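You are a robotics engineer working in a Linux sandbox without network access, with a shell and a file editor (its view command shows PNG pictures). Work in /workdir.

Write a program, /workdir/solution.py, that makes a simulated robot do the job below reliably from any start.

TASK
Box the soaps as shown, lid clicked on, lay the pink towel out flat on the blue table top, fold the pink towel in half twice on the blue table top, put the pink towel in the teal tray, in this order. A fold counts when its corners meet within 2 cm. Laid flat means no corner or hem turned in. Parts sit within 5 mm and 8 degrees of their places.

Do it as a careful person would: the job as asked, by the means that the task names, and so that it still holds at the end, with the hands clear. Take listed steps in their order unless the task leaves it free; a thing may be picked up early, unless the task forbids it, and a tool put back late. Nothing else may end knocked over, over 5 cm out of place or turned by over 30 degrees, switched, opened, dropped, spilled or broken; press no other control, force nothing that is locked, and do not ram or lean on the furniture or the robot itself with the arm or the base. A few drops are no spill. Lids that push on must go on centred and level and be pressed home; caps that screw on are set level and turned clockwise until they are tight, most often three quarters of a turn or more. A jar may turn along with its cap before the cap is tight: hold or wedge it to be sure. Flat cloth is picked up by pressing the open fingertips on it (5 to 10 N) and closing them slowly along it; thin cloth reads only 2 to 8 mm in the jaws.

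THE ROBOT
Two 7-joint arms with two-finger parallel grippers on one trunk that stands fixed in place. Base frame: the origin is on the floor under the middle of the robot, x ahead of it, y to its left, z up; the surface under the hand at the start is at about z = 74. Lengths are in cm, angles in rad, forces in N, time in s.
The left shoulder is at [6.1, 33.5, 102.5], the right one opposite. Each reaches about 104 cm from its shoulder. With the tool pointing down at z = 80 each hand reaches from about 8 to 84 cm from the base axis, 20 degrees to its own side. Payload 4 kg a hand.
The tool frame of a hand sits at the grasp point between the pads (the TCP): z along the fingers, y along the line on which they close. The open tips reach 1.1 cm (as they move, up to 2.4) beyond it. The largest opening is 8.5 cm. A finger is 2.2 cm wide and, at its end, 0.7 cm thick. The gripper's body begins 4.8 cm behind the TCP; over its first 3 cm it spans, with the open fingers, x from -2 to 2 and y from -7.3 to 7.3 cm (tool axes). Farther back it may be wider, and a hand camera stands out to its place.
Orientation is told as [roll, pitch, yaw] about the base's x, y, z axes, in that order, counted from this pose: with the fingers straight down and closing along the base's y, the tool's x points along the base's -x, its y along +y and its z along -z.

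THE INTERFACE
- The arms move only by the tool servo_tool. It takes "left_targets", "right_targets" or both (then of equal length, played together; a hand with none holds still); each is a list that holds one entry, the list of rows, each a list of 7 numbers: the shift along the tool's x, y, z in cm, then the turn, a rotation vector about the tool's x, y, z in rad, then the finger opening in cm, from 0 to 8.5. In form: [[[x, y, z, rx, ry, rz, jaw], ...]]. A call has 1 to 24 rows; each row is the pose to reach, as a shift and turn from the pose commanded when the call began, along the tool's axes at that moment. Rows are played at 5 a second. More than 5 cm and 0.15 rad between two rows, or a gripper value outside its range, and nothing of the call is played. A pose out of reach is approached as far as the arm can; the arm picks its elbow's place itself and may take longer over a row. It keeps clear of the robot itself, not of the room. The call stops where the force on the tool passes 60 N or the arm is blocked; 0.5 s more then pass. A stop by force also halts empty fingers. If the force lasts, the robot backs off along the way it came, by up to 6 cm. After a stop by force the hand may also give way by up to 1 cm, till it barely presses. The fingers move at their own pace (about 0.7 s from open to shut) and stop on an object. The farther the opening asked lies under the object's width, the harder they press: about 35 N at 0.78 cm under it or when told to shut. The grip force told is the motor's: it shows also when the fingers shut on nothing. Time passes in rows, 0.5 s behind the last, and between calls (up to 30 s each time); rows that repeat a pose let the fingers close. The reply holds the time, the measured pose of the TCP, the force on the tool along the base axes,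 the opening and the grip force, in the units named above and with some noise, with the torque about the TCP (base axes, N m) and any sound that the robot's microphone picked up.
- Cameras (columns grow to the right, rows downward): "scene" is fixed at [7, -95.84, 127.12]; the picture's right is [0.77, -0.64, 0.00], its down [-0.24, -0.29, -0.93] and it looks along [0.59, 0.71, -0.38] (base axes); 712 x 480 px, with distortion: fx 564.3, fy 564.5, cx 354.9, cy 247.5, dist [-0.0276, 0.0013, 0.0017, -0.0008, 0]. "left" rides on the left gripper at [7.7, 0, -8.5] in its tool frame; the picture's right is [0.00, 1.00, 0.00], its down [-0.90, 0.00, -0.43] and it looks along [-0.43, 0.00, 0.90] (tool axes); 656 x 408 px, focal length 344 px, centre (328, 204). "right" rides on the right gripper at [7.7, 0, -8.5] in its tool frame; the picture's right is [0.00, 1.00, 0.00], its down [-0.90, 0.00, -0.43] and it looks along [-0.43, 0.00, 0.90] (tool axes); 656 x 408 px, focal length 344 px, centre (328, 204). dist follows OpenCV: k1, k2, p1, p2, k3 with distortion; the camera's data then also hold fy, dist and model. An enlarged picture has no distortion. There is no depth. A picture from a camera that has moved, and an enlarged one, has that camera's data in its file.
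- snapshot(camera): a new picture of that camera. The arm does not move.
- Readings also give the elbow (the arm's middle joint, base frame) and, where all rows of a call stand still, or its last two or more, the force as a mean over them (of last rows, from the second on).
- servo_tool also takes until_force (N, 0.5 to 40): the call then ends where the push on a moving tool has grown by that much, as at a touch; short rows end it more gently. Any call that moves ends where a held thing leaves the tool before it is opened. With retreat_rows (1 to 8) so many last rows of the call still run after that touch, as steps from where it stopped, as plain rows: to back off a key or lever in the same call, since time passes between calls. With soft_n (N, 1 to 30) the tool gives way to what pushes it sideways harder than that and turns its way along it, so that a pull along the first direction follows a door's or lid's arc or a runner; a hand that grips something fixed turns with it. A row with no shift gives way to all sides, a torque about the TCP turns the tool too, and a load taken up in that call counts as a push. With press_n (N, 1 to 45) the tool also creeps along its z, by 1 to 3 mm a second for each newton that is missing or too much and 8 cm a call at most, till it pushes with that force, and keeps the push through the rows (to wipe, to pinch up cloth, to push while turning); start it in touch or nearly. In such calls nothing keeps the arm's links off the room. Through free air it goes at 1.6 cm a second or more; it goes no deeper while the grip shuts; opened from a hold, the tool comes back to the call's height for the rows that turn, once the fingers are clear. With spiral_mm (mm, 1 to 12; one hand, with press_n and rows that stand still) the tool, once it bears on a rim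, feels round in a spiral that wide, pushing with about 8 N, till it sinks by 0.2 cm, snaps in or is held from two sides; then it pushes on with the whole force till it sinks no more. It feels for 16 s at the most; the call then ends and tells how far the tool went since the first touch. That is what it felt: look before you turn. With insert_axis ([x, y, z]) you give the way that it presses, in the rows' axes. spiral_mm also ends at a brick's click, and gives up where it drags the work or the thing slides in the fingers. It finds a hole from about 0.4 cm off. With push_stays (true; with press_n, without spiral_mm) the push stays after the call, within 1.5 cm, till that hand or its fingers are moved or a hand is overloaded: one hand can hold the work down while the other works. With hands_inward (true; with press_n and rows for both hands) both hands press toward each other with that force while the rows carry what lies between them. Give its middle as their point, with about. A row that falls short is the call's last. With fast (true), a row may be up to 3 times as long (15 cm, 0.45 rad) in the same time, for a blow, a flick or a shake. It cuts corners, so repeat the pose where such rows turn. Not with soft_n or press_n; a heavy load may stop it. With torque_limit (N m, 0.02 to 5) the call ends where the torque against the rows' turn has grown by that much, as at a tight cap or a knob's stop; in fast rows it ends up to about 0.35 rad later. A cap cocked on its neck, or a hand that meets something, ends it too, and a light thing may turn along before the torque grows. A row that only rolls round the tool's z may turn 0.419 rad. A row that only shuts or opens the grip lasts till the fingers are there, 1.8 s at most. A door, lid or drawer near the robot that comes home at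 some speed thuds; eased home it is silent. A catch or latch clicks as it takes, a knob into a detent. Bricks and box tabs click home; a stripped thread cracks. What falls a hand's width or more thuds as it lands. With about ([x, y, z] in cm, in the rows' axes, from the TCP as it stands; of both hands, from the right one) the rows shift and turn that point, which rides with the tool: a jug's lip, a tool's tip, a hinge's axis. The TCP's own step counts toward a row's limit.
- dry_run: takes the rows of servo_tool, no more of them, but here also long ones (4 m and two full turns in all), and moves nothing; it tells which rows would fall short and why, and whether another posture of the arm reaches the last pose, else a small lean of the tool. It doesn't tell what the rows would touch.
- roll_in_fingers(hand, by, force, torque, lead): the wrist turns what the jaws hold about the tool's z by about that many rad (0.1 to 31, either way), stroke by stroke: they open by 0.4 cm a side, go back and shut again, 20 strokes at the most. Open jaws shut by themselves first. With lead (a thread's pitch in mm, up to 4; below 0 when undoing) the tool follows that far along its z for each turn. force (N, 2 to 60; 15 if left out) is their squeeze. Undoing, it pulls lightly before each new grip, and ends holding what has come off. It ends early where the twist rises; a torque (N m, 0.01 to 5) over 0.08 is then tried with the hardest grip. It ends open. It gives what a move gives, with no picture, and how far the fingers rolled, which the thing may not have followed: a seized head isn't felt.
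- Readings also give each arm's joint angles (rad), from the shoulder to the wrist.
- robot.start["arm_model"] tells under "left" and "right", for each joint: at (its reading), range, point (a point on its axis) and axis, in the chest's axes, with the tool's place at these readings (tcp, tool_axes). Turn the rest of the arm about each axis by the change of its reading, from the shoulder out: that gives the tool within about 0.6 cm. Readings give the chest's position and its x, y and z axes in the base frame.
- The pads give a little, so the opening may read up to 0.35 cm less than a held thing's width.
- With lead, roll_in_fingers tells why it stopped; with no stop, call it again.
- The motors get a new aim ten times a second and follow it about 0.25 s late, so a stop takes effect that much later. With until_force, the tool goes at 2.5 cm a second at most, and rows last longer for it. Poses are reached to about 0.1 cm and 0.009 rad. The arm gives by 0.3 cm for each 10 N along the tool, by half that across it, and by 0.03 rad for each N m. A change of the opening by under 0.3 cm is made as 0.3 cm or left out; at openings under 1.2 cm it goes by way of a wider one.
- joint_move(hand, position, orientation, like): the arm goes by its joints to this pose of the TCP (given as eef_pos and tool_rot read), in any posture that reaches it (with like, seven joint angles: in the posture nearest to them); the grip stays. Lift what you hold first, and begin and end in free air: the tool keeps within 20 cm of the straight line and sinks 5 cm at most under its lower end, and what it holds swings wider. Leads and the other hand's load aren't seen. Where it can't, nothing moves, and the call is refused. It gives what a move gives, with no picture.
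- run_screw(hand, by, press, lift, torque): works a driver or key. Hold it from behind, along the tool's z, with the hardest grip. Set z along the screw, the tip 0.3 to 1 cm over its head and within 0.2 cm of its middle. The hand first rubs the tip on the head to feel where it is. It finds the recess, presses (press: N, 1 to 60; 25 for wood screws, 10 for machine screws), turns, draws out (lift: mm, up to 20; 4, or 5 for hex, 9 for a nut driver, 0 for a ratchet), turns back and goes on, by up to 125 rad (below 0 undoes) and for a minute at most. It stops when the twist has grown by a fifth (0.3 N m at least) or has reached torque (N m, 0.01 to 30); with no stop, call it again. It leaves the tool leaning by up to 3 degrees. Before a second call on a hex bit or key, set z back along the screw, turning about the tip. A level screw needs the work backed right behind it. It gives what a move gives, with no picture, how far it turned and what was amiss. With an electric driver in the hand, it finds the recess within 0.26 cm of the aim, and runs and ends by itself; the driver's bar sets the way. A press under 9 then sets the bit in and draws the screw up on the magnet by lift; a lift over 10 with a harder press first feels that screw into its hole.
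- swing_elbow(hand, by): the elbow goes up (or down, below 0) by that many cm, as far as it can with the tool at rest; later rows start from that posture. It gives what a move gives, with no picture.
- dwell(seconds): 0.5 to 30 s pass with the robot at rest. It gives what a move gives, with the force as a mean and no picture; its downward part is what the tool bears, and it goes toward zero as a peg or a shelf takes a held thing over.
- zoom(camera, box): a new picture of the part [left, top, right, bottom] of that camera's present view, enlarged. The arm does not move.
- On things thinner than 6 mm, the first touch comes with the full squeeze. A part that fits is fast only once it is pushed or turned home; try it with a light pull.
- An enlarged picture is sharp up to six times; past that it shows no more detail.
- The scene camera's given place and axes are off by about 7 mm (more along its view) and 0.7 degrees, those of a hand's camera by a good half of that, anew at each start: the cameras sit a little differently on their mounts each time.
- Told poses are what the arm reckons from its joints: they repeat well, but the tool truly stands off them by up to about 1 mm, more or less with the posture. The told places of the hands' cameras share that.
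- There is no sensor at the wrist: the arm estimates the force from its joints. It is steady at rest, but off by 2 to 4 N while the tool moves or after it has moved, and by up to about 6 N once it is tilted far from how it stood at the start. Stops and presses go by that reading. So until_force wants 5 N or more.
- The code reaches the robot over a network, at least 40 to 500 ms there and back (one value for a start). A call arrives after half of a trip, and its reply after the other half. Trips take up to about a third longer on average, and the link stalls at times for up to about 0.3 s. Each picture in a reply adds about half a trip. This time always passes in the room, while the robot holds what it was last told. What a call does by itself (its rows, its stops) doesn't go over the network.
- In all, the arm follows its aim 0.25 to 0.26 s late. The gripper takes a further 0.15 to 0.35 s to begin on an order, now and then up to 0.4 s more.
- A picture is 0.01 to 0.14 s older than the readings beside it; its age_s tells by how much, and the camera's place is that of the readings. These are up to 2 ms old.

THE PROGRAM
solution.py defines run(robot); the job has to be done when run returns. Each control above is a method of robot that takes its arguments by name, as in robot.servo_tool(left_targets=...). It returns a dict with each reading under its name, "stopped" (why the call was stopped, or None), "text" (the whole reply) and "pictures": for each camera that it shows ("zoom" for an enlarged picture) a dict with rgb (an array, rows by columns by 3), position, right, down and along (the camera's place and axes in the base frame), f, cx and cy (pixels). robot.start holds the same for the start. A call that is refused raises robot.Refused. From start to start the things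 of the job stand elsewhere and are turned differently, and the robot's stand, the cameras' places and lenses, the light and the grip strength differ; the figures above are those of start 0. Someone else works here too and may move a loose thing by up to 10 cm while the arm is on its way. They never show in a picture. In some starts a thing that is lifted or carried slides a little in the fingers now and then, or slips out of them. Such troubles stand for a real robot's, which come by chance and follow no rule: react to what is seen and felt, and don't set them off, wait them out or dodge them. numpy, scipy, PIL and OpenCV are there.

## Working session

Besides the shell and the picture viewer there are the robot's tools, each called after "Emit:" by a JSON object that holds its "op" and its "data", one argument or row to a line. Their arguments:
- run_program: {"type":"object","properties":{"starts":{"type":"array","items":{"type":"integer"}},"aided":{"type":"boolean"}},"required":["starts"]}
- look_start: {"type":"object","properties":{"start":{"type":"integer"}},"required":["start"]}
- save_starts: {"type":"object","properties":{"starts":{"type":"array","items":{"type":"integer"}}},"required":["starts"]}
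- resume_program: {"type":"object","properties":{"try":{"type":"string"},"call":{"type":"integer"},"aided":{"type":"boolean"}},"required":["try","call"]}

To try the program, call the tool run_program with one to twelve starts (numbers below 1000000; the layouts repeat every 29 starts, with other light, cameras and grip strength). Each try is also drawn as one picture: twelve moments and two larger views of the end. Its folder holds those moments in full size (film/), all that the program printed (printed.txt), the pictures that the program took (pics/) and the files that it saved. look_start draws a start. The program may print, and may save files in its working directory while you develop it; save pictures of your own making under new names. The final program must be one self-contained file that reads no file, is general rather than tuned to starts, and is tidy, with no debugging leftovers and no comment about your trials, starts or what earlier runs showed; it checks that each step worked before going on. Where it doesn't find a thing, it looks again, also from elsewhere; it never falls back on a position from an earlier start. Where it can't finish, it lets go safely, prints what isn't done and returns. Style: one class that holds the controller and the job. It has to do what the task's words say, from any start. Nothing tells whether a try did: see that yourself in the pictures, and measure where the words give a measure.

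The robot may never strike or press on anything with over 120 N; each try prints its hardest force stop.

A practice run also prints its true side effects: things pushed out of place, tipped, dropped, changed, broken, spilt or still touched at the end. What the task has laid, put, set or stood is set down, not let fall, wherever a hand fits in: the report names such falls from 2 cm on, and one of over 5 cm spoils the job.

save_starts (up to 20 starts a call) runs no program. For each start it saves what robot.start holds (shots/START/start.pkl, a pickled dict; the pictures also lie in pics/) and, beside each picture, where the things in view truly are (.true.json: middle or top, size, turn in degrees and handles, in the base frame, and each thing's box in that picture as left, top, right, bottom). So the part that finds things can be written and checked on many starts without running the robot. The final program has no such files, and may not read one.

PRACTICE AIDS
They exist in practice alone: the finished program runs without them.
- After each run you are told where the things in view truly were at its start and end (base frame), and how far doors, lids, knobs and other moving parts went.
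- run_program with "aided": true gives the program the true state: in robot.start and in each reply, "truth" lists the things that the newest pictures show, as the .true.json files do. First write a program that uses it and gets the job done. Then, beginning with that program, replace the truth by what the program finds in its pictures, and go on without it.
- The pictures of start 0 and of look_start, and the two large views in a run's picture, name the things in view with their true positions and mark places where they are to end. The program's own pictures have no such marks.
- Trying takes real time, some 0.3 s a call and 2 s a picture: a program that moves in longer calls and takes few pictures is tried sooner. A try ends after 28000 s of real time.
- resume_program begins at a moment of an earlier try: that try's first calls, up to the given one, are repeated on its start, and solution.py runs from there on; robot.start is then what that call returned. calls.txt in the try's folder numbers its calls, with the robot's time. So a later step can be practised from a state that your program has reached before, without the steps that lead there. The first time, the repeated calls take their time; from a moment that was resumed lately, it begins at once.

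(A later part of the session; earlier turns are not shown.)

```bash
cd /workdir; cat src/g_towel_eye.py src/i_fold.py src/j_tray.py src/k_job.py
```

```text
    # ------------------------------------------------------------------ seeing the towel

    def see_towel(self, height=TABLE + 0.5, overhang=0.0):
        """The towel's outline at this height, from as many views as it takes to see all of it."""
        cells = self.cells((self.table.near - overhang, -60), (self.table.near + 52, self.table.left), height)
        search = [(self.table.near + 18, y) for y in (0, 25, -18)]
        views, target = [], self.cloth.mean(axis=0) if len(self.cloth) else search[0]
        for _ in range(5):
            views.append(self.overlook("left", (target[0] + 1, max(target[1], -15)), 115))
            towel = self.trace_towel(views, cells)
            if towel is not None and towel.unseen is None:
                break
            target = search[len(views) % 3] if towel is None else towel.unseen
        if towel is None:
            raise RuntimeError("the towel is not to be seen")
        self.cloth = towel.area
        cells[..., 2] = TABLE + 3.5
        towel.tray, towel.box = (
            cells[::2, ::2][ndimage.binary_opening(self.vote(views, [colour], cells) > 0.5, iterations=4)[::2, ::2], :2]
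            for colour in ("teal", "yellow"))
        towel.tray = towel.tray[np.linalg.norm(towel.tray - self.tray.frame[:2, 3], axis=1) < 28]
        self.clutter = np.concatenate([towel.tray, towel.box])
        return towel

    def trace_towel(self, views, cells):
        """The outline (anticlockwise, CELL apart), how sharply it turns, and where stripes end on it."""
        pink = ndimage.binary_opening(self.vote(views, ["pink"], cells) > 0)
        mask = cv2.morphologyEx(pink.astype(np.uint8), cv2.MORPH_CLOSE, np.ones((9, 9))) > 0
        mask = ndimage.binary_fill_holes(largest(mask & (self.vote(views, ["blue", "teal"], cells) <= 0)))
        if mask.sum() * CELL ** 2 < 60:
            return None
        cut = ndimage.binary_dilation(mask, iterations=2) & (self.vote(views, [], cells) == 0)
        border = max(cv2.findContours(mask.astype(np.uint8), cv2.RETR_EXTERNAL, cv2.CHAIN_APPROX_NONE)[0], key=len)
        border = ndimage.gaussian_filter1d(cells[border[::-1, 0, 1], border[::-1, 0, 0], :2], 1.0, axis=0, mode="wrap")
        border = border if cv2.contourArea(border.astype(np.float32), True) > 0 else border[::-1]
        run = np.r_[0, np.cumsum(np.linalg.norm(np.diff(border, axis=0), axis=1))]
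        outline = np.stack([np.interp(np.arange(0, run[-1], CELL), run, part) for part in border.T], axis=1)
        before, after = outline - np.roll(outline, 9, axis=0), np.roll(outline, -9, axis=0) - outline
        bend = nearest(bearing(after.T) - bearing(before.T), 0)
        inward = heading(bearing(before.T) + (bend + PI) / 2).T
        outline -= inward * CELL / 2
        probes = np.pad(outline[:, None] + inward[:, None] * np.array([[0.7], [1.1], [1.5]]), ((0, 0), (0, 0), (0, 1)),
                        constant_values=cells[0, 0, 2])
        redness = np.max([np.where(self.sample(view.hidden, pixels, 1.0) < 0.5,
                                   self.sample(np.log(view.rgb[..., 0] / view.rgb[..., 1]), pixels), -1)
                          for view in views for pixels in [self.project(view, probes)]], axis=0).mean(axis=1)
        pale, count = ndimage.label(ndimage.uniform_filter1d(redness, 3) < 0.6 * np.median(redness))
        return Record(outline=outline, bend=bend, inward=inward, area=cells[::4, ::4][mask[::4, ::4], :2],
                      stripes=[int(np.flatnonzero(pale == k + 1).mean()) for k in range(count)],
                      unseen=cells[cut, :2].mean(axis=0) if cut.sum() > 4 else None, views=views)

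    @staticmethod
    def likeliest_hem(towel, suspects):
        """The two outline points, anticlockwise, that are likeliest the corners of one hem, rather of a long one.

        They are sharp, a hem's length apart with the stripe half way, and not near points that have let down before.
        """
        bend, count = towel.bend, len(towel.outline)
        peaks = np.flatnonzero((bend == ndimage.maximum_filter1d(bend, 21, mode="wrap")) & (bend > 0.3))

        def worth(ends):
            length, *marks = (np.array([ends[1], *towel.stripes]) - ends[0]) % count * CELL
            halves = np.array([99.0] + [part for mark in marks if mark < length for part in (mark, length - mark)])
            size = max(np.exp(-((halves - 0.49 * hem) / 2) ** 2).max() - ((length - 0.96 * hem) / 7) ** 2 - dislike
                       for hem, dislike in zip(TOWEL, (0, 0.9)))
            passed = bend[peaks][((peaks - ends[0]) % count * CELL < length) & (peaks != ends[0])]
            doubts = sum(np.linalg.norm(towel.outline[end] - point) < 5.5 for end in ends for point in suspects)
            return 1.5 * np.minimum(bend[list(ends)], 1.45).sum() + size - np.maximum(passed - 0.6, 0).sum() - 0.5 * doubts

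        return max(itertools.permutations(peaks, 2), key=worth)

    @staticmethod
    def quadrangle(towel):
        """The outline as four sides between its corners: near left, near right, far right, far left.

        Each corner lies where the last stretches of its two hems meet; gaps tell how much cloth is missing there.
        """
        outline, count = towel.outline, len(towel.outline)
        box = cv2.boxPoints(cv2.minAreaRect(outline.astype(np.float32))).astype(float)
        box = box[np.argsort((bearing((box - box.mean(axis=0)).T) - PI / 2) % (2 * PI))]
        tips = [int(np.argmax(outline @ (unit(box[k] - box[k - 1]) + unit(box[k] - box[k - 3])))) for k in range(4)]
        corners, stray = [], 0.0
        for tip, following in zip(tips, tips[1:] + tips[:1]):
            hems = [outline[(tip + way * np.arange(4, 22)) % count] for way in (-1, 1)]
            normals = np.array([np.linalg.svd(hem - hem.mean(axis=0))[2][1] for hem in hems])
            offsets = [normal @ hem.mean(axis=0) for normal, hem in zip(normals, hems)]
            corner = np.linalg.lstsq(normals, offsets, rcond=None)[0]
            corners.append(corner if np.linalg.norm(corner - outline[tip]) < 1.5 else outline[tip])
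            side = np.roll(outline, -tip, axis=0)[:(following - tip) % count + 1] - outline[tip]
            stray = max(stray, abs(side @ leftward(unit(side[-1]))).max())
        corners = np.array(corners)
        return Record(corners=corners, gaps=np.linalg.norm(corners - outline[tips], axis=1), stray=stray,
                      bends=towel.bend[tips], sides=np.linalg.norm(np.roll(corners, -1, axis=0) - corners, axis=1))

    def see_corner(self, hand, corner, outwards, top):
        """Traces a near corner in an enlarged view from outside it."""
        self.get_ready(hand)
        self.travel(hand, [*corner + np.array([7, 2]) @ outwards, 99], bearing(-outwards[1]), jaw=OPEN, rest=2)
        x, y = self.project(self.look(hand), [*corner - 2 * outwards.sum(axis=0), top])
        box = [int(value) for value in (x - 130, max(y - 80, 0), x + 130, max(y - 80, 0) + 160)]
        view = self.develop(hand, self.call("zoom", camera=hand, box=box)["pictures"]["zoom"])
        return self.trace_corner(view, corner, outwards, top)

    def trace_corner(self, view, corner, outwards, top):
        """Where the cloth ends near this corner, between these two outward ways, and where its top layer does.

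        Seen from outside, each hem is a dark line: the top layer reaches as far as the first one.
        """
        steps = np.arange(-7, 4, 0.05)
        places = corner + np.stack(np.meshgrid(steps, steps, indexing="ij"), axis=-1) @ outwards
        middle, upper = (self.project(view, np.pad(places, ((0, 0), (0, 0), (0, 1)), constant_values=height))
                         for height in ((TABLE + top) / 2, top))
        cloth = self.sample(view.masks["pink"], middle) > 0.5
        light, layer = np.log(self.sample(view.rgb[..., 0], upper, 1.0)), self.sample(view.masks["pink"], upper) > 0.5
        for image, inside in ((light, layer), (light.T, layer.T)):
            smooth = ndimage.gaussian_filter(image, (0.8, 3))
            hem = np.argmax(np.vstack([smooth[:-4] - smooth[4:] > 0.1, np.ones_like(inside[:1])]), axis=0)
            inside &= np.arange(len(steps))[:, None] < ndimage.median_filter(hem, 9) + 3
        spots = [places[largest(ndimage.binary_opening(mask, np.ones((9, 9))))] for mask in (cloth, layer)]
        return [part[np.argmax(part @ outwards.sum(axis=0))] if len(part) else corner - 7 * outwards[0] for part in spots]

    # ------------------------------------------------------------------ folding

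    def carry_over(self, bites, goals, rise, landing, power=1.0, stages=range(1, 9)):
        """Carries the pinched hem over in an arc of eight stages."""
        shares = (1 - np.cos(np.array(stages) * PI / 8)) / 2
        self.lead({hand: [dict(at=[*bite.shut + (goals[hand] - bite.shut) * share, landing + rise * abs(math.sin(PI * share)) ** power],
                               lean=bite.lean * (1 - share) + 0.14 * unit(goals[hand] - bite.shut) * share) for share in shares]
                   for hand, bite in bites.items()}, pace=2)

    def lay_hem(self, outwards, jaw):
        """One finger of each hand pins the cloth down while the other, as it opens, brushes the hem out flat."""
        force = self.bear_down(outwards, 4)
        self.move({hand: [dict(by=[*outward * (jaw - 0.5) / 2, 0], jaw=jaw)] for hand, outward in outwards.items()},
                  rows=int(2.2 * jaw), rest=2, press_n=force)
        self.move({hand: [dict(by=[0, 0, 2]), dict(by=[0, 0, 7])] for hand in outwards}, pace=2)

    def lean_along_hem(self, hand, bite, along):
        """Leans the hand out along the hem, which leaves the bite as it is, till it reaches there."""
        step = 0.04 * along * np.sign(along @ (bite.open - self.shoulder[hand][:2]))
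        for _ in range(7):
            if not self.reaches(hand, [*bite.open, TABLE + 3], bite.lean):
                bite.lean, bite.open, bite.shut = bite.lean + step, bite.open - 2.2 * step, bite.shut - 2.2 * step

    def fold_forward(self, corners):
        """Lays the far hem on the near one. Gives each side's lower and upper corner, or None where they do not meet.

        The upper layer goes a little to the right, since the second fold will push its left end out.
        """
        def goals(targets):
            return {hand: target + (1.6 * SIDE[hand] + SHEAR[hand]) * along - 2.1 * inwards[hand]
                    for hand, target in zip(HANDS, targets)}

        along = unit(corners[1] - corners[0])
        inwards = dict(zip(HANDS, map(unit, corners[:2] - corners[[3, 2]])))
        outwards = {hand: np.array([-leftward(along), -SIDE[hand] * along]) for hand in HANDS}
        bites = {hand: self.hem_bite(far + 1.6 * SIDE[hand] * unit(corners[2] - corners[3]), inwards[hand], -SIDE[hand] * PI / 2)
                 for hand, far in zip(HANDS, corners[[3, 2]])}
        for hand in HANDS:
            self.lean_along_hem(hand, bites[hand], along)
        if self.pinch(bites, 8, TABLE + 4.5):
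            return None
        self.carry_over(bites, goals(corners), 9, TABLE + 3.7, stages=range(1, 6))
        # Pinching drags the towel, so the near corners are looked for anew.
        lower = [self.trace_corner(self.look(hand), near, outwards[hand], TABLE + 0.7)[0] for hand, near in zip(HANDS, corners)]
        lower = [seen if np.linalg.norm(seen - near) < 3 else near for seen, near in zip(lower, corners)]
        self.carry_over(bites, goals(lower), 9, TABLE + 3.7, stages=range(6, 9))
        self.lay_hem(inwards, 5)
        ends = {hand: self.layer_corners(hand, [near], outwards[hand], TABLE + 1.4) for hand, near in zip(HANDS, lower)}
        return {hand: end[[0, -1]] for hand, end in ends.items()} if all(map(self.corners_meet, ends.values())) else None

    def layer_corners(self, hand, covered, outwards, top):
        """The corners of the covered layers as last seen, but within the outline, then the outline's and the top layer's."""
        outline, upper = self.see_corner(hand, covered[-1], outwards, top)
        return np.array([*outline + np.minimum((covered - outline) @ outwards.T, 0) @ outwards, outline, upper])

    @staticmethod
    def corners_meet(points):
        return pdist(points).max() < MEETING

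    def fold_sideways(self, corners, ends):
        """Lays the left end on the right one; tells whether the four corners meet."""
        start, end = np.array([0.58, 0.42]) @ corners[[[0, 3], [1, 2]]]
        inward = unit(end - start)
        outwards = np.array([-leftward(inward), inward])
        bites = {"left": self.hem_bite(start, inward, PI, 4.5, 6.0, 0.05)}
        if self.pinch(bites, 8, TABLE + 4.6):
            return False
        lower = ends["right"] + self.see_corner("right", ends["right"][1], outwards, TABLE + 1.3)[1] - ends["right"][1]
        self.stand_by("right")
        aside, deep = outwards @ (start - ends["left"].mean(axis=0))
        self.carry_over(bites, {"left": lower.mean(axis=0) + np.array([aside, -SHORT - deep]) @ outwards}, 12, TABLE + 4.9, 0.5)
        self.lay_hem({"left": inward}, OPEN)
        self.stand_by("left")
        return self.corners_meet(self.layer_corners("right", lower, outwards, TABLE + 2.6))

    def fold_twice(self, corners):
        """Gives the folded towel's corners, or None where a fold has not come out."""
        ends = self.fold_forward(corners)
        half = ends and self.see_rectangle(HALF, TABLE + 1.1)
        quarter = half and self.fold_sideways(half.corners, ends) and self.see_rectangle(QUARTER, TABLE + 1.6)
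        return quarter.corners if quarter else None

    def see_rectangle(self, size, height):
        """The towel's shape, if it has about this size."""
        self.stand_by("right")
        shape = self.quadrangle(self.see_towel(height))
        return shape if abs(shape.sides - np.tile(size, 2)).max() < 2 and shape.stray < 2 else None

    def top_bite(self, hand, point, line):
        """A bite along this line with both fingers on the cloth, which catches the top layer alone."""
        return Record(open=point, shut=point, jaw=4.0, lean=np.zeros(2),
                      yaw=nearest(bearing(line) + PI / 2, self.easy_yaw(hand, point), PI))

    def unfold(self):
        """Turns the top layers back, so that the towel can be laid out anew."""
        self.stand_by("right")
        shape = self.quadrangle(self.see_towel(TABLE + 1.2))
        if abs(shape.sides - np.tile(QUARTER, 2)).max() < 6:
            start, end = np.array([0.3, 0.7]) @ shape.corners[[[1, 2], [0, 3]]]
            self.turn_back({"left": (start, unit(end - start))}, TOWEL[0], TABLE + 2.4)
            shape = self.quadrangle(self.see_towel(TABLE + 1.2))
        if abs(shape.sides - np.tile(HALF, 2)).max() < 7:
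            along = unit(shape.corners[1] - shape.corners[0])
            self.turn_back({hand: (corner + 3 * SIDE[hand] * along, leftward(along))
                            for hand, corner in zip(HANDS, shape.corners)}, TOWEL[1], TABLE + 1.2)

    def turn_back(self, hems, span, top):
        """Each hand takes the top layer behind a point of its hem and lays it open, this far across."""
        for depth in (3.5, 5.0):
            bites = {hand: self.top_bite(hand, point + depth * inward, inward) for hand, (point, inward) in hems.items()}
            if not self.pinch(bites, 6, top + 3.2):
                limits = self.far_line() - 3, self.lane + TOWEL[0] / 2
                goals = {hand: np.minimum(point + (span - depth) * inward, limits) for hand, (point, inward) in hems.items()}
                self.carry_over(bites, goals, 0.32 * span, top + 2.5)
                self.move({hand: [dict(jaw=3.5), dict(by=[0, 0, 0.5]), dict(by=[*4 * inward, 0])] for hand, (_, inward) in hems.items()}, rows=3)
                self.release(bites)
                break
        self.stand_by("right")

    # ------------------------------------------------------------------ into the tray

    def put_in_tray(self, corners):
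        """Tells whether the folded towel has come to lie in the tray as it was."""
        self.find_tray()
        self.stand_by("right")
        corners = self.bring_to_edge(corners, length := np.linalg.norm(corners[1] - corners[0]))
        if corners is None or not self.take_folded(corners):
            self.release(["right"])
            return False
        self.lay_in_tray(corners, length)
        return self.lies_in_tray()

    def lies_in_tray(self):
        """Looks whether all of the towel is within the rim, with its corners together."""
        view, middle = self.find_tray(), self.tray.frame[:2, 3]
        towel = self.trace_towel([view], self.cells(middle - 25, middle + 25, TRAY_FLOOR + 1.5))
        if towel is None:
            return False
        self.cloth, shape, way = towel.area, self.quadrangle(towel), self.tray_way()
        if self.beyond_rim(towel.outline).max() > 0 or abs(np.sort(shape.sides) - np.repeat(QUARTER[::-1], 2)).max() > 3:
            return False
        outwards = np.array([-heading(way), leftward(heading(way))])
        corner = shape.corners[np.argmax(shape.corners @ outwards.sum(axis=0))]
        return self.corners_meet(self.see_corner("right", corner, outwards, TRAY_FLOOR + 2.6))

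    def tray_way(self):
        """The bearing of the tray's length, away from the robot."""
        return nearest(yaw_of(self.tray.frame) + PI / 2, 0, PI)

    def swivel(self, middle, facing, goal):
        """Under the open fingertips, turns the end that faces this way toward the robot and slides the towel to the goal."""
        yaw = nearest(facing + PI / 2, self.easy_yaw("left", middle) + nearest(facing - PI, 0) / 2, PI)
        twist = nearest(PI - facing, 0)
        self.get_ready("left")
        self.travel("left", [*middle, 86], yaw, jaw=OPEN)
        self.go("left", dict(at=[*middle, TABLE + 4.4]), pace=2)
        force = self.bear_down(["left"], 5)
        height = self.position("left")[2]
        spot = [max(middle[0], self.table.near + 13) if abs(twist) > 0.5 else middle[0], goal[1], height]
        self.go("left", dict(at=spot), dict(yaw=yaw + twist / 2), dict(yaw=yaw + twist), dict(at=[*goal, height]),
                pace=0.6, rows=2 + int(6 * abs(twist)), rest=1, press_n=force)
        self.go("left", dict(by=[0, 0, 1.5]), dict(by=[0, 0, 7]), pace=2)

    def bring_to_edge(self, corners, length):
        """Brings the folded towel's open end over the table's edge; gives its corners there, or None."""
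        goal = np.array([self.table.near - OVERHANG + length / 2, -3.0])
        middle, facing = corners.mean(axis=0), bearing(corners[1] + corners[2] - corners[0] - corners[3])
        for _ in range(4):
            self.swivel(middle, facing, goal)
            corners = self.quadrangle(self.see_towel(TABLE + 1.6, 9)).corners
            facing = bearing(corners[0] + corners[1] - corners[2] - corners[3])
            middle = corners[2:].mean(axis=0)
            middle += heading(facing) * (length / 2 + (corners[3] - middle) @ heading(facing))
            if abs(middle[0] - goal[0]) < 0.7 and abs(middle[1] - goal[1]) < 3 and abs(nearest(facing - PI, 0)) < 0.12:
                return corners
        return None

    @staticmethod
    def scoop_pose(finger, yaw, jaw, lean):
        """The waypoint at which a hand that leans this way has its upper fingertip at this point."""
        axis = tool_axes(0, heading(yaw) * lean)[:, 2]
        across = np.array([*heading(yaw) * math.cos(lean), math.sin(lean)])
        return dict(at=np.asarray(finger) - across * max(jaw, 1.6) / 2 - axis * tip_length(jaw), yaw=yaw - PI / 2,
                    lean=heading(yaw) * lean, jaw=jaw)

    def take_folded(self, corners):
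        """Takes all layers of the overhanging end between the fingers and lifts them; tells whether they hang."""
        def pose(x, z, jaw, lean=0.9):
            return self.scoop_pose([self.table.near + x, corners[0, 1] - GRIP_INSET, TABLE + z], 0, jaw, lean)

        def beside_edge(jaw, z=3.0, lean=0.9):
            return pose(max(jaw, 1.6) * math.cos(lean) - 0.5, z, jaw, lean)

        self.stand_by("left")
        self.stand_by("right")
        self.go("right", pose(8, 22, OPEN, 0.3), pose(2, 10, OPEN))
        self.go("right", pose(1, 3.2, OPEN), pace=2, until_force=15)
        self.go("right", beside_edge(OPEN), pace=0.6, until_force=10)
        # The lower finger rises along the table's edge, so that it lifts the drooping layers and does not tuck them.
        self.go("right", beside_edge(3.0), rows=14, rest=1)
        # The layers keep their ends together only if they are clamped with about the bend that they are let go with.
        lean = self.tray_lean() + 0.15
        self.go("right", beside_edge(2.8, 2.3, lean), rows=8, rest=1)
        for _ in range(3):
            if self.go("right", beside_edge(1.6, 1.8, lean), beside_edge(0, 1.8, lean), rows=4, rest=2):
                break
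        return self.lead({"right": [pose(1, 5, 0, lean), pose(5, 11, 0, lean), pose(12, 16, 0, 0.5)]}, pace=1.5)

    def tray_lean(self):
        """How far the hand may lean in the tray before its wrist comes too near the shoulder."""
        return np.clip((self.tray.frame[0, 3] - 37.5) / WRIST, 0.25, 0.6)

    def lay_in_tray(self, corners, length):
        """Lowers the hanging towel into the tray, far end first, and draws the fingers out from it."""
        def pose(x, z, jaw=0.0, lean=self.tray_lean()):
            finger = carry(lying(self.tray.frame[:2, 3], self.tray_way(), 0), [x, aside, z])
            return self.scoop_pose(finger, self.tray_way(), jaw, lean)

        aside = np.linalg.norm(corners[3] - corners[2]) / 2 - GRIP_INSET - 0.8
        end = OVERHANG + 1.7 - length / 2
        for _ in range(3):
            before = self.tray.frame
            self.lead({"right": [pose(4, TABLE + 19, lean=0.25)]}, pace=2)
            if self.refit(self.without_towel(self.look("right")), self.tray) and np.linalg.norm((self.tray.frame - before)[:2, 3]) < 2:
                break
        self.lead({"right": [pose(7, TABLE + 17), pose(7, TRAY_FLOOR + 13)]}, pace=1.5)
        self.lead({"right": [pose(4, TRAY_FLOOR + 10), pose(end + 2, TRAY_FLOOR + 5), pose(end, TRAY_FLOOR + 2.4)]}, pace=1.0)
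        self.go("right", pose(end, TRAY_FLOOR + 1.8), pace=0.3, until_force=8)
        self.go("right", *[pose(end, TRAY_FLOOR + 1.8, jaw, math.asin(1.4 / (jaw + 0.7))) for jaw in np.arange(2, 6.1, 0.5)], rows=2, rest=2)
        self.go("right", dict(by=[0, 0, 2]), dict(by=[0, 0, 9]), pace=1.5)

    # ------------------------------------------------------------------ the job

    def work(self):
        try:
            self.survey()
            self.stand_by("right")
            self.box_soaps()
            self.finish_towel()
        except (RuntimeError, self.robot.Refused) as trouble:
            print("Stopped:", trouble)
        try:
            self.clear_hands()
        except self.robot.Refused as trouble:
            print("The hands are not clear:", trouble)
        if self.steps_done < len(STEPS):
            print("Not done:", "; ".join(STEPS[self.steps_done:]))

    def finish_towel(self):
        """Does the towel's steps in their order, and begins again with the first where one has not come out."""
        for _ in range(8):
            self.steps_done = 1
            flat = self.spread_towel()
            self.steps_done = 2
            folded = self.fold_twice(flat)
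            if folded is None:
                self.unfold()
                continue
            self.steps_done = 3
            if self.put_in_tray(folded):
                self.steps_done = 4
                return
        raise RuntimeError("the towel's corners do not stay together")

    def clear_hands(self):
        """Sets down what is still held and draws both hands back."""
        if self.held is not None:
            self.put_aside()
        for hand in HANDS:
            if self.jaw[hand] == 0 and self.hold_cloth([hand]):
                self.trail(hand)
        for hand in HANDS:
            self.stand_by(hand)


def run(robot):
    SoapAndTowelJob(robot).work()
```

```bash
cd /workdir; cat src/h_towel.py; cat dev/full.py dev/h_redo.py res.sh mk.sh
```

```text
    # ------------------------------------------------------------------ handling cloth

    @staticmethod
    def hem_bite(point, inward, yaw, depth=2.3, jaw=4.5, lean=0.1):
        """A bite on a hem: the inner finger stays at this depth while the outer one scoops the hem up against it.

        A bite has the hand's yaw, lean and opening, and where the TCP is with the fingers open and with them shut.
        """
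        anchor = point + depth * inward
        open_, shut = (anchor - inward * (tip_length(gap) * math.sin(lean) + gap / 2 * math.cos(lean)) for gap in (jaw, 0.5))
        return Record(open=open_, shut=shut, jaw=jaw, lean=inward * lean, yaw=nearest(bearing(inward) + PI / 2, yaw, PI))

    def bite_room(self, bite):
        return self.hand_room([*bite.open, TABLE + tip_length(bite.jaw)], bite.yaw, bite.lean, bite.jaw,
                              besides=[self.tray, self.dish], cloth=False)

    def pinch(self, bites, force, height):
        """Presses the open fingertips on the cloth and shuts them; gives the hands that have caught nothing."""
        for hand in bites:
            self.get_ready(hand)
        for hand, bite in bites.items():
            self.travel(hand, self.drawn_in(hand, [*bite.open, 86], bite.lean), bite.yaw, bite.lean, bite.jaw)
        self.move({hand: [dict(at=[*bite.open, height])] for hand, bite in bites.items()}, pace=1.5, until_force=12)
        force = self.bear_down(bites, force)
        for rows in (int(min(bite.jaw for bite in bites.values()) / 0.37), 5, 5):
            if self.move({hand: [dict(at=[*bite.shut, self.position(hand)[2] + 0.1], jaw=0)] for hand, bite in bites.items()},
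                         rows=rows, rest=2, press_n=force):
                break
        self.move({hand: [dict(by=[0, 0, 1.5])] for hand in bites}, rows=2, rest=1)
        empty = [hand for hand in bites if not self.hold_cloth([hand])]
        if empty:
            self.release(bites)
        return empty

    def hold_cloth(self, hands):
        return all(self.width(hand) > 0.12 for hand in hands)

    def lead(self, ways, **options):
        """Moves hands that hold cloth through their waypoints; tells whether they still hold it."""
        for _ in range(3):
            if self.move(ways, **options) or not self.hold_cloth(ways):
                break
            ways = {hand: way[-1:] for hand, way in ways.items()}
        return self.hold_cloth(ways)

    def release(self, hands, jaw=4.0):
        self.move({hand: [dict(jaw=jaw)] for hand in hands}, rows=4, rest=2)
        self.move({hand: [dict(by=[0, 0, 2]), dict(by=[0, 0, 7])] for hand in hands}, pace=2)

    def stroke(self, strokes, force, top):
        """Slides cloth under the shut fingertips. Each hand is given a point on it and a shift."""
        for hand in strokes:
            self.get_ready(hand)
        for hand, (point, _) in strokes.items():
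            self.travel(hand, [*point, 86], -SIDE[hand] * PI / 2, self.lean_to_reach(hand, [*point, 86]), 0)
        self.move({hand: [dict(at=[*point, top + 3])] for hand, (point, _) in strokes.items()}, pace=2)
        force = self.bear_down(strokes, force)
        self.move({hand: [dict(by=[*shift, 0])] for hand, (_, shift) in strokes.items()}, pace=0.4, rest=1, press_n=force)
        self.move({hand: [dict(by=[0, 0, 1.5]), dict(by=[0, 0, 6])] for hand in strokes}, pace=2)

    # ------------------------------------------------------------------ laying the towel out

    def find_tray(self):
        """Finds the tray anew and gives a view of it."""
        for point, height in [(self.tray.frame[:2, 3], 104)] + [((self.table.near + 22, y), 112) for y in (-45, -25)]:
            view = self.overlook("right", point, height)
            if self.refit(self.without_towel(view), self.tray):
                return view
        raise RuntimeError("the tray is not to be seen")

    @staticmethod
    def without_towel(view):
        towel = ndimage.binary_dilation(ndimage.binary_opening(view.masks["pink"]), iterations=4)
        return Record(**dict(vars(view), hidden=view.hidden | towel))

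    def make_room(self, towel):
        """Keeps the towel's lane clear of the tray, and takes the box out of it; tells whether it was out."""
        tray, box = (spots[spots[:, 0] < self.far_line() + 4, 1] for spots in (towel.tray, towel.box))
        self.lane = np.clip(tray.max(initial=-99) + 4 + TOWEL[0] / 2, self.lane, 17)
        if box.min(initial=99) > self.lane + TOWEL[0] / 2 + 5:
            return True
        self.clutter = towel.tray
        self.park_box()
        return False

    def far_line(self):
        """Where the far hem is to lie: the near one on the table, the hands clear of the leaflet and within reach."""
        foot = carry(self.leaflet, np.linspace(*LEAFLET_HULL[:2], 15))
        front = foot[abs(foot[:, 1] - self.lane) < TOWEL[0] / 2 + 4, 0].min(initial=200)
        x, y, _ = self.shoulder["right"]
        reach = x + math.sqrt(REACH ** 2 - (self.lane - TOWEL[0] / 2 - y) ** 2) - 4
        return self.table.near + np.clip(min(front - 2.8, reach) - self.table.near, 30.3, 33.5)

    def spread_towel(self):
        """Lays the towel out by two corners and smooths it, over and over till it is flat; gives its corners."""
        tugs, suspects = 0, []
        for _ in range(16):
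            self.stand_by("right")
            if not tugs:
                self.check_leaflet()
            towel = self.see_towel()
            shape = self.quadrangle(towel)
            if tugs and self.is_spread(shape, 1.0):
                return shape.corners
            if not self.make_room(towel):
                continue
            if tugs < 2 and self.is_spread(shape, 3.2):
                self.smooth_out(shape.corners)
                tugs += 1
                continue
            tugs = 0
            if (self.beyond_rim(towel.area) < -1).mean() > 0.2:
                self.take_out(towel)
            elif (towel.outline[:, 0] < self.table.near + 0.6).sum() * CELL > 6:
                self.draw_clear(towel, towel.outline[towel.outline[:, 0].argmin()])
            else:
                suspects = self.take_and_lay(towel, suspects)
        raise RuntimeError("the towel does not lie flat")

    @staticmethod
    def is_spread(shape, slack):
        """Whether the outline has the towel's size and four whole corners."""
        return (abs(shape.sides - np.tile(TOWEL, 2) - 0.3).max() < slack and shape.gaps.max() < 0.6 + slack / 5
                and shape.stray < 1 + slack / 2)

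    def take_and_lay(self, towel, suspects):
        """One try at laying the towel out; gives the points that are not to be trusted as corners next time."""
        ends = self.likeliest_hem(towel, suspects)
        first, last = towel.outline[list(ends)]
        # With the corners one behind the other, the hand on their side takes the far one.
        hands = HANDS if (first - last) @ [0.3 * np.sign(first[1] + last[1]), 1] > 0 else HANDS[::-1]
        bites = {}
        for hand, end, way in zip(hands, ends, (1, -1)):
            misses = sum(np.linalg.norm(towel.outline[end] - point) < 3 for point in suspects)
            choices = [self.corner_bite(hand, towel, end, way, pointed) for pointed in (True, False)]
            bites[hand] = choices[(misses + (towel.bend[end] < 1.7)) % 2]
        cramped = [bite for bite in bites.values() if self.bite_room(bite) < 0.7]
        if cramped:
            self.draw_clear(towel, cramped[0].open)
            return []
        empty = self.pinch(bites, 7.5, TABLE + 5.5)
        if empty:
            return suspects + [point for hand, point in zip(hands, (first, last)) if hand in empty]
        self.lay_out(bites)
        left, right = (self.position(hand)[:2] for hand in HANDS)
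        return [] if np.linalg.norm(left - right) < TOWEL[1] else 2 * [left, right]

    def corner_bite(self, hand, towel, end, way, pointed):
        """A bite across a pointed corner, or on the hem that runs this way round from a square one.

        Its heading is the hand's yaw once the hem is stretched from left to right, and its ease the turn
        with which the corner lies down square.
        """
        point, facing = towel.outline[end], -SIDE[hand] * PI / 2
        if pointed:
            line = towel.inward[end]
            bite = Record(open=point + 1.6 * line, shut=point + 1.6 * line, jaw=5.5, lean=UPRIGHT, ease=PI / 4)
        else:
            line = unit(towel.outline[(end + 16 * way) % len(towel.outline)] - towel.outline[(end + 4 * way) % len(towel.outline)])
            bite = self.hem_bite(point + 1.8 * line, way * leftward(line), 0)
            bite.ease = 0.0
        swing, easy = nearest(bearing(line) - facing, 0), self.easy_yaw(hand, point)
        bite.heading = min((facing, facing + PI), key=lambda yaw: max(abs(nearest(yaw, easy) + swing - easy), 2.2))
        bite.yaw = bite.heading + swing
        if not self.reaches(hand, [*point, 86], bite.lean):
            bite.lean = self.lean_to_reach(hand, [*point, 86])
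            bite.open, bite.shut = bite.open - 2.2 * bite.lean, bite.shut - 2.2 * bite.lean
        return bite

    def draw_clear(self, towel, corner):
        """Slides the heap toward the middle of its lane, away from what this corner lies against."""
        middle = towel.area.mean(axis=0)
        way = unit(np.array([self.table.near + 17, self.lane]) - corner)
        self.stroke({"left": ((2 * middle + corner) / 3, 7 * way)}, 6, TABLE + 4)

    def beyond_rim(self, points):
        """How far these points lie outside the tray's rim; below zero inside it."""
        inside = (points - self.tray.frame[:2, 3]) @ self.tray.frame[:2, :2]
        return (abs(inside) - KINDS["tray"].size[:2] / 2).max(axis=1)

    def take_out(self, towel):
        """Lifts the towel out of the tray by the top layer's near left corner, so that it falls open."""
        self.stand_by("left")
        self.find_tray()
        firm = np.minimum(KDTree(towel.outline).query(towel.area)[0], abs(self.beyond_rim(towel.area)))
        point = towel.area[np.argmax(towel.area @ [-1, 1] + 9 * np.minimum(firm, 3))] + [1, 0]
        if not self.pinch({"right": self.top_bite("right", point, [1, 0])}, 6, TABLE + 7):
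            self.lead({"right": [dict(at=[*self.tray.frame[:2, 3], TABLE + 25]), dict(by=[0, 0, 24])]}, pace=2)
            self.trail("right")

    def lay_out(self, bites):
        """Hangs the stretched towel over the table's edge and draws it up onto the top."""
        def both(*stations):
            return {hand: [dict(at=[self.table.near + x, self.lane + SIDE[hand] * half, z], lean=(lean, 0),
                                yaw=bite.heading - SIDE[hand] * bite.ease * eased) for x, z, lean, eased in stations]
                    for hand, bite in bites.items()}

        half = np.clip(np.linalg.norm(self.position("left") - self.position("right")), 26, 30) / 2
        self.lead({hand: [dict(by=[0, 0, 12], lean=self.lean_to_reach(hand, self.position(hand) + [0, 0, 12]))] for hand in HANDS})
        self.lead(both((16, 111, 0.2, 0)))
        slack = None
        while half < 23.5 and self.hold_cloth(HANDS):
            half += 0.7
            self.lead(both((16, 111, 0.2, 0)), rest=2)
            pull = (self.reading["right_force"][1] - self.reading["left_force"][1]) / 2
            slack = pull if slack is None else min(slack, pull)
            if pull > min(slack + 2.5, 5):
                break
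        half -= 0.3
        reach = self.far_line() - self.table.near - 3.5
        if self.hold_cloth(HANDS) and self.lead(both((-2, 110, 0, 0)), pace=2.5):
            self.lead(both((-2, 92, 0, 0), (5, 86, 0, 0), (15, 80, 0, 0), (24, 78, 0, 0.4), (reach, 77.2, 0, 1)), pace=2.5)
        if all(self.position(hand)[2] < 80 for hand in HANDS):
            self.move({hand: [dict(jaw=6)] for hand in HANDS}, rows=12, press_n=self.bear_down(HANDS, 5))
            self.release(HANDS, 6)
        else:
            self.trail(max(HANDS, key=lambda hand: (self.hold_cloth([hand]), not self.is_wound_up(hand))))
        self.cloth = np.array([[self.far_line() - TOWEL[1] / 2, self.lane]])

    def trail(self, hand):
        """Lays the towel down on the table from this hand alone."""
        other = HANDS[hand == "left"]
        self.go(other, dict(jaw=OPEN), rows=3, rest=2)
        self.stand_by(other)
        near, side = self.table.near, SIDE[hand]
        self.lead({hand: [dict(at=[near + 10, self.lane - 4 * side, 116], lean=(0.2, 0))]}, pace=2.5)
        self.lead({hand: [dict(at=[near + 14, self.lane, 96]), dict(at=[near + 26, self.lane + 14 * side, 78.5], lean=UPRIGHT)]}, pace=2.5)
        self.release([hand])
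        self.cloth = np.array([[near + 18, self.lane]])

    def smooth_out(self, corners):
        """Draws the far corners outward under the shut fingertips, which pulls ridges flat."""
        strokes = {}
        for hand, k in zip(HANDS, (3, 2)):
            outward = unit(unit(corners[k] - corners[k - 1]) + unit(corners[k] - corners[k - 3]))
            strokes[hand] = corners[k] - 1.8 * outward, [np.clip(self.far_line() - corners[k, 0], 0.8, 6), 1.8 * SIDE[hand]]
        self.stroke(strokes, 4, TABLE + 0.6)
def dump(j,P,name):
    _pk.dump({k:v for k,v in vars(j).items() if k not in('robot','view') and not callable(v)},open(name+'.pkl','wb')); log('DUMP',name,'call',P.n)
START=int(_os.getcwd().split('start')[-1].split('/')[0]) if 'start' in _os.getcwd() else -1
def C(P): return np.array(P.T['pink towel'][0]['own_corners'])
def J(x): return str(np.round(x,1).tolist()).replace(' ','')
HOOK=lambda j,P,S:None
def run(robot):
    import traceback,glob
    t0=_time.time(); P=Proxy(robot); robot.start.setdefault('chest position',[0,0,102.48]); j=SoapAndTowelJob(P); S=Record(k=None,est=[],n=0)
    def hands(): return ' '.join('%s %s w%.2f'%(h[0],J(j.pose(h)[:4]),j.width(h)) for h in HANDS)
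    def four(tag,out,ok):
        T=C(P)[S.k,:2]; R=(T-T[1])@np.array([out,-leftward(out)]).T
        log(tag,ok,'gap %.2f'%pdist(T).max(),'est',J(S.est[-1:]),'o/u/l',J(R[[0,3,2]]),'z',J(C(P)[S.k[[0,3,2,1]],2]-74)); S.est=[]
    def after(n):
        if n=='make_room': return 'lane %.1f near %.1f far %.1f '%(j.lane,j.table.near,j.far_line())
        if n=='see_towel': return '\n      '+true_towel(P)
        if n in('pinch','lay_out','take_folded','trail'): return hands()
    def wrap(n,post):
        f=getattr(j,n)
        def g(*a,**k): r=f(*a,**k); post(r,*a); return r
        setattr(j,n,g)
    def flat(c):
        S.k=np.linalg.norm(c[:,None]-C(P)[:,:2],axis=2).argmin(1); S.F=C(P)[S.k,:2]; S.n+=1; log('FLAT open',P.T['pink towel'][0]['lies_open'],'top',P.T['pink towel'][0]['top_z'],'t %.0f'%P.t); dump(j,P,'flat%d'%S.n)
    def half(e,c):
        A=np.array([-unit(c[0]-c[3]),-unit(c[1]-c[0])]).T; T=C(P)[S.k,:2]
        log('HALF',e is not None,'gaps',J([np.linalg.norm(T[3]-T[0]),np.linalg.norm(T[2]-T[1])]),'est',J(S.est),'L,R',J((T[[3,2]]-T[:2])@A),'crept',J((T-S.F)[:2]@A)); S.est=[]
    def final(r):
        t=P.T['teal tray'][0]; four('FINAL',-heading(j.tray_way()),r); dump(j,P,'tray%d'%S.n); log('     lean %.2f'%j.tray_lean(),'rim',J(j.beyond_rim(C(P)[:,:2])))
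    if 'truth' in robot.start:
        wrap('corners_meet',lambda r,p:S.est.append(pdist(p).max())); wrap('spread_towel',flat); wrap('fold_forward',half)
        wrap('fold_sideways',lambda r,c,e:four('QUARTER',-leftward(unit(c[2]-c[1])),r)); wrap('lies_in_tray',final); wrap('box_soaps',lambda r:dump(j,P,'boxed'))
        wrap('see_rectangle',lambda r,s,h:r or log('UNF shape')); wrap('bring_to_edge',lambda c,*a:c is None or four('EDGE',unit(c[0]-c[3]),''))
    trace(j,P,'settle_posture install slide look_round park_box make_room draw_clear take_folded lay_in_tray unfold turn_back take_out trail find_tray see_towel quadrangle pinch smooth_out lay_out'.split(),after)
    try:
        if robot.start.get('t',1)>0:
            runs,name=open('/workdir/tmp/resume.txt').read().split(); f=[g for r in runs.split(',') for g in glob.glob('/workdir/runs/%s_start%d/%s.pkl'%(r,START,name))][0]
            vars(j).update(_pk.load(open(f,'rb'))); P.R.update({k:v for k,v in j.reading.items() if k not in('pictures','truth','text','arm_model')})
            if name=='boxed' or name[:4]in('flat','tray'): j.survey=j.box_soaps=lambda:None
        HOOK(j,P,S); j.work(); dump(j,P,'end')
    except Exception: log(traceback.format_exc()); print(traceback.format_exc()[-200:])
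    log('END',_time.strftime('%T'),P.t,int(_time.time()-t0),'steps',j.steps_done)
def HOOK(j,P,S):
    "forces one redo from the tray or one unfold"
    name={0:'lies_in_tray',1:'fold_sideways',2:'lies_in_tray',3:'fold_forward'}[START%4]; f=getattr(j,name); n=[0]
    def g(*a):
        r=f(*a); n[0]+=1
        return r if n[0]>1 else None
    setattr(j,name,g)
#!/bin/bash
for d in /workdir/runs/$1*; do echo "== ${d##*/} $(grep -c lay_out $d/log.txt) lays, $(grep -c 'slide ' $d/log.txt) slides, $(grep -c look_round $d/log.txt) looks, $(grep -c 'pinch  -> \[[lr]' $d/log.txt) misses"; grep -h "^FLAT\|^HALF\|^QUARTER\|^UNF\|^FINAL\|Error\|^END\|${2:-zzzz}" $d/log.txt | sed 's/, /,/g' | cut -c1-${W:-160}; done
#!/bin/bash
# mk.sh [dev files...]   (no args: final plain build)
cd /workdir
if [ -z "$1" ]; then cat src/*.py > solution.py; else cat src/*.py dev/proxy.py "$@" > solution.py; fi
python3 dev/lint.py && wc -l solution.py
```

```bash
cd /workdir; for s in 11 8 14 13; do grep -B4 -A2 "^FINAL" runs/049_start$s/log.txt | cut -c1-330; done | head -120
```

```text
#409 967s take_folded [[30.9, 4.3], [31.9, -10.6], [49.5, -10.3], [50.1, 4.9]] -> True l [46.2,38.0,99.2,3.1] w8.47 r [44.4,0.3,91.7,4.7] w1.05
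#417 991s lay_in_tray [[30.9, 4.3], [31.9, -10.6], [49.5, -10.3], [50.1, 4.9]] 19.53 -> None 
#419 995s find_tray  -> view 
#419 995s quadrangle towel -> {corners=[[51.1, -39.2], [54.1, -53.0], [69.8, -51.5], [70.0, -35.9]] gaps=[0.7, 0.4, 0.6, 0.6] stray=0.86 bends=[1.4, 1.2, 1.1, 1.4] sides=[14.1, 15.8, 15.6, 19.2]} 
FINAL False gap 1.04 est [] o/u/l [[-0.2,0.6],[0.1,-0.4],[-0.3,0.2]] z [3.1,2.1,1.5,0.7]
DUMP tray2 call 419
     lean 0.60 rim [-3.2,-3.5,-3.2,-3.4]
--
#605 1490s take_folded [[31.1, 4.8], [31.9, -10.5], [49.1, -10.6], [49.6, 5.5]] -> True l [46.0,37.9,99.3,3.1] w8.53 r [44.4,1.0,91.7,4.7] w1.05
#613 1516s lay_in_tray [[31.1, 4.8], [31.9, -10.5], [49.1, -10.6], [49.6, 5.5]] 18.97 -> None 
#615 1520s find_tray  -> view 
#615 1520s quadrangle towel -> {corners=[[52.5, -38.9], [54.4, -53.2], [67.9, -49.6], [70.1, -36.2]] gaps=[0.6, 0.5, 0.4, 0.5] stray=2.67 bends=[1.2, 1.2, 0.7, 1.5] sides=[14.4, 13.9, 13.6, 17.8]} 
FINAL False gap 0.98 est [] o/u/l [[-0.3,0.3],[0.1,-0.6],[-0.0,-0.2]] z [2.6,2.5,1.6,1.0]
DUMP tray3 call 615
     lean 0.60 rim [-3.5,-3.4,-3.8,-3.5]
--
#818 2038s take_folded [[30.4, 4.1], [31.7, -10.8], [49.8, -10.5], [50.0, 5.4]] -> True l [46.0,38.1,99.0,3.1] w8.53 r [44.5,0.2,91.7,4.7] w1.05
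#825 2060s lay_in_tray [[30.4, 4.1], [31.7, -10.8], [49.8, -10.5], [50.0, 5.4]] 19.25 -> None 
#827 2064s find_tray  -> view 
#827 2064s quadrangle towel -> {corners=[[51.4, -38.3], [53.1, -52.1], [69.2, -51.9], [69.9, -35.6]] gaps=[0.5, 0.3, 0.5, 0.5] stray=1.12 bends=[1.4, 1.3, 1.1, 1.4] sides=[13.8, 16.1, 16.3, 18.7]} 
FINAL True gap 1.00 est [0.8] o/u/l [[-0.2,0.2],[0.1,-0.4],[-0.1,-0.8]] z [3.1,2.3,1.8,0.7]
DUMP tray4 call 830
     lean 0.60 rim [-3.4,-3.6,-3.5,-3.6]
#361 728s take_folded [[36.4, 4.6], [37.5, -10.6], [55.4, -10.2], [56.1, 5.1]] -> True l [46.1,37.9,99.1,3.1] w8.51 r [49.3,0.6,91.6,4.7] w0.95
#372 760s lay_in_tray [[36.4, 4.6], [37.5, -10.6], [55.4, -10.2], [56.1, 5.1]] 19.89 -> None 
#376 768s find_tray  -> view 
#376 768s quadrangle towel -> {corners=[[51.3, -31.2], [45.6, -48.9], [59.3, -52.4], [64.6, -39.5]] gaps=[0.4, 0.5, 0.3, 0.5] stray=1.62 bends=[1.3, 1.1, 1.3, 1.0] sides=[18.5, 14.1, 14.0, 15.7]} 
FINAL False gap 1.61 est [] o/u/l [[0.8,1.4],[0.1,0.2],[0.4,0.2]] z [3.2,2.9,2.2,0.7]
DUMP tray2 call 376
     lean 0.60 rim [-3.5,-3.4,-3.3,-4.0]
--
#713 1502s take_folded [[36.1, 4.7], [36.9, -10.7], [53.9, -10.8], [55.3, 5.4]] -> True l [46.1,37.9,99.0,3.1] w8.51 r [49.4,0.7,91.6,4.7] w1.01
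#720 1523s lay_in_tray [[36.1, 4.7], [36.9, -10.7], [53.9, -10.8], [55.3, 5.4]] 18.97 -> None 
#724 1528s find_tray  -> view 
#724 1528s quadrangle towel -> {corners=[[50.4, -34.4], [48.4, -48.8], [61.3, -53.2], [69.0, -38.9]] gaps=[1.0, 0.3, 1.0, 0.6] stray=1.22 bends=[1.0, 1.3, 0.8, 1.5] sides=[14.5, 13.6, 16.3, 19.2]} 
FINAL False gap 1.12 est [] o/u/l [[-0.3,0.7],[0.4,-0.2],[-0.1,-0.1]] z [3.0,2.6,1.9,0.7]
DUMP tray4 call 724
     lean 0.60 rim [-3.7,-3.2,-3.9,-3.6]
--
#1106 2350s take_folded [[36.1, 4.6], [37.1, -10.5], [54.7, -10.8], [55.4, 5.4]] -> True l [46.0,38.0,99.1,3.1] w8.51 r [49.4,0.7,91.5,4.7] w1.01
#1117 2379s lay_in_tray [[36.1, 4.6], [37.1, -10.5], [54.7, -10.8], [55.4, 5.4]] 19.29 -> None 
#1119 2381s find_tray  -> view 
#1119 2381s quadrangle towel -> {corners=[[50.7, -34.8], [48.6, -48.5], [62.2, -53.2], [69.6, -39.6]] gaps=[0.8, 0.3, 1.3, 0.6] stray=1.54 bends=[1.1, 1.3, 0.4, 1.4] sides=[13.9, 14.3, 15.5, 19.5]} 
FINAL False gap 1.53 est [] o/u/l [[-0.9,0.4],[0.3,-0.5],[-0.2,-0.5]] z [3.0,3.1,2.3,1.3]
DUMP tray6 call 1119
     lean 0.60 rim [-4.2,-3.7,-3.8,-4.0]
#1058 2349s take_folded [[35.8, 3.4], [37.9, -10.4], [55.3, -10.5], [55.6, 5.6]] -> True l [46.0,37.9,99.0,3.1] w8.53 r [49.4,-0.6,91.5,4.7] w0.95
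#1065 2370s lay_in_tray [[35.8, 3.4], [37.9, -10.4], [55.3, -10.5], [55.6, 5.6]] 20.37 -> None 
#1069 2376s find_tray  -> view 
#1069 2376s quadrangle towel -> {corners=[[49.6, -33.9], [50.9, -49.0], [67.5, -48.4], [66.8, -32.2]] gaps=[0.8, 0.5, 0.4, 0.6] stray=1.52 bends=[1.1, 0.9, 1.0, 1.2] sides=[15.1, 16.6, 16.3, 17.3]} 
FINAL True gap 0.92 est [0.2] o/u/l [[0.2,0.1],[0.5,-0.7],[0.3,-0.6]] z [2.9,2.6,2.0,1.0]
DUMP tray6 call 1072
     lean 0.60 rim [-3.9,-4.1,-3.7,-3.6]
--
#1313 2930s take_folded [[35.5, 4.4], [37.1, -10.6], [54.9, -9.5], [55.3, 5.1]] -> True l [45.9,37.9,99.0,3.1] w8.53 r [49.4,0.4,91.4,4.7] w1.05
#1320 2952s lay_in_tray [[35.5, 4.4], [37.1, -10.6], [54.9, -9.5], [55.3, 5.1]] 19.80 -> None 
#1324 2958s find_tray  -> view 
#1324 2958s quadrangle towel -> {corners=[[48.1, -35.7], [50.8, -49.8], [65.8, -49.2], [66.9, -33.5]] gaps=[0.5, 0.2, 0.7, 0.4] stray=1.02 bends=[1.1, 1.4, 1.0, 1.3] sides=[14.3, 15.0, 15.7, 19.0]} 
FINAL False gap 1.04 est [] o/u/l [[-0.4,-0.3],[0.2,-1.0],[0.3,-0.7]] z [3.5,2.8,1.9,0.7]
DUMP tray7 call 1324
     lean 0.60 rim [-3.2,-3.6,-2.9,-2.8]
#879 2112s take_folded [[36.0, 4.7], [37.2, -10.4], [55.9, -10.4], [56.4, 4.9]] -> True l [46.1,38.0,99.0,3.1] w8.53 r [49.4,0.7,91.6,4.7] w1.05
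#886 2133s lay_in_tray [[36.0, 4.7], [37.2, -10.4], [55.9, -10.4], [56.4, 4.9]] 20.15 -> None 
#888 2137s find_tray  -> view 
#888 2137s quadrangle towel -> {corners=[[51.9, -33.4], [58.5, -45.5], [73.7, -42.6], [71.1, -27.9]] gaps=[0.8, 1.1, 0.5, 0.3] stray=1.73 bends=[1.1, 1.4, 1.4, 1.4] sides=[13.8, 15.4, 14.9, 20.0]} 
FINAL False gap 1.98 est [] o/u/l [[-0.2,-0.0],[1.3,-1.3],[0.3,-0.7]] z [3.0,1.4,1.2,0.9]
DUMP tray5 call 888
     lean 0.60 rim [-4.3,-4.1,-3.8,-2.8]
--
#1129 2729s take_folded [[35.9, 3.9], [37.5, -11.1], [55.7, -9.2], [55.5, 4.8]] -> True l [46.2,38.0,99.1,3.1] w8.53 r [49.4,-0.1,91.6,4.7] w1.05
#1136 2750s lay_in_tray [[35.9, 3.9], [37.5, -11.1], [55.7, -9.2], [55.5, 4.8]] 19.61 -> None 
#1138 2754s find_tray  -> view 
#1138 2754s quadrangle towel -> {corners=[[51.7, -33.8], [57.4, -44.9], [72.2, -42.9], [70.5, -28.1]] gaps=[1.3, 1.0, 0.5, 0.4] stray=1.85 bends=[0.9, 1.3, 1.4, 1.4] sides=[12.5, 15.0, 14.9, 19.7]} 
FINAL False gap 1.98 est [] o/u/l [[0.4,-0.1],[1.5,-1.3],[1.0,-0.6]] z [2.5,1.9,1.2,0.7]
DUMP tray6 call 1138
     lean 0.60 rim [-3.2,-2.7,-3.8,-4.2]
```

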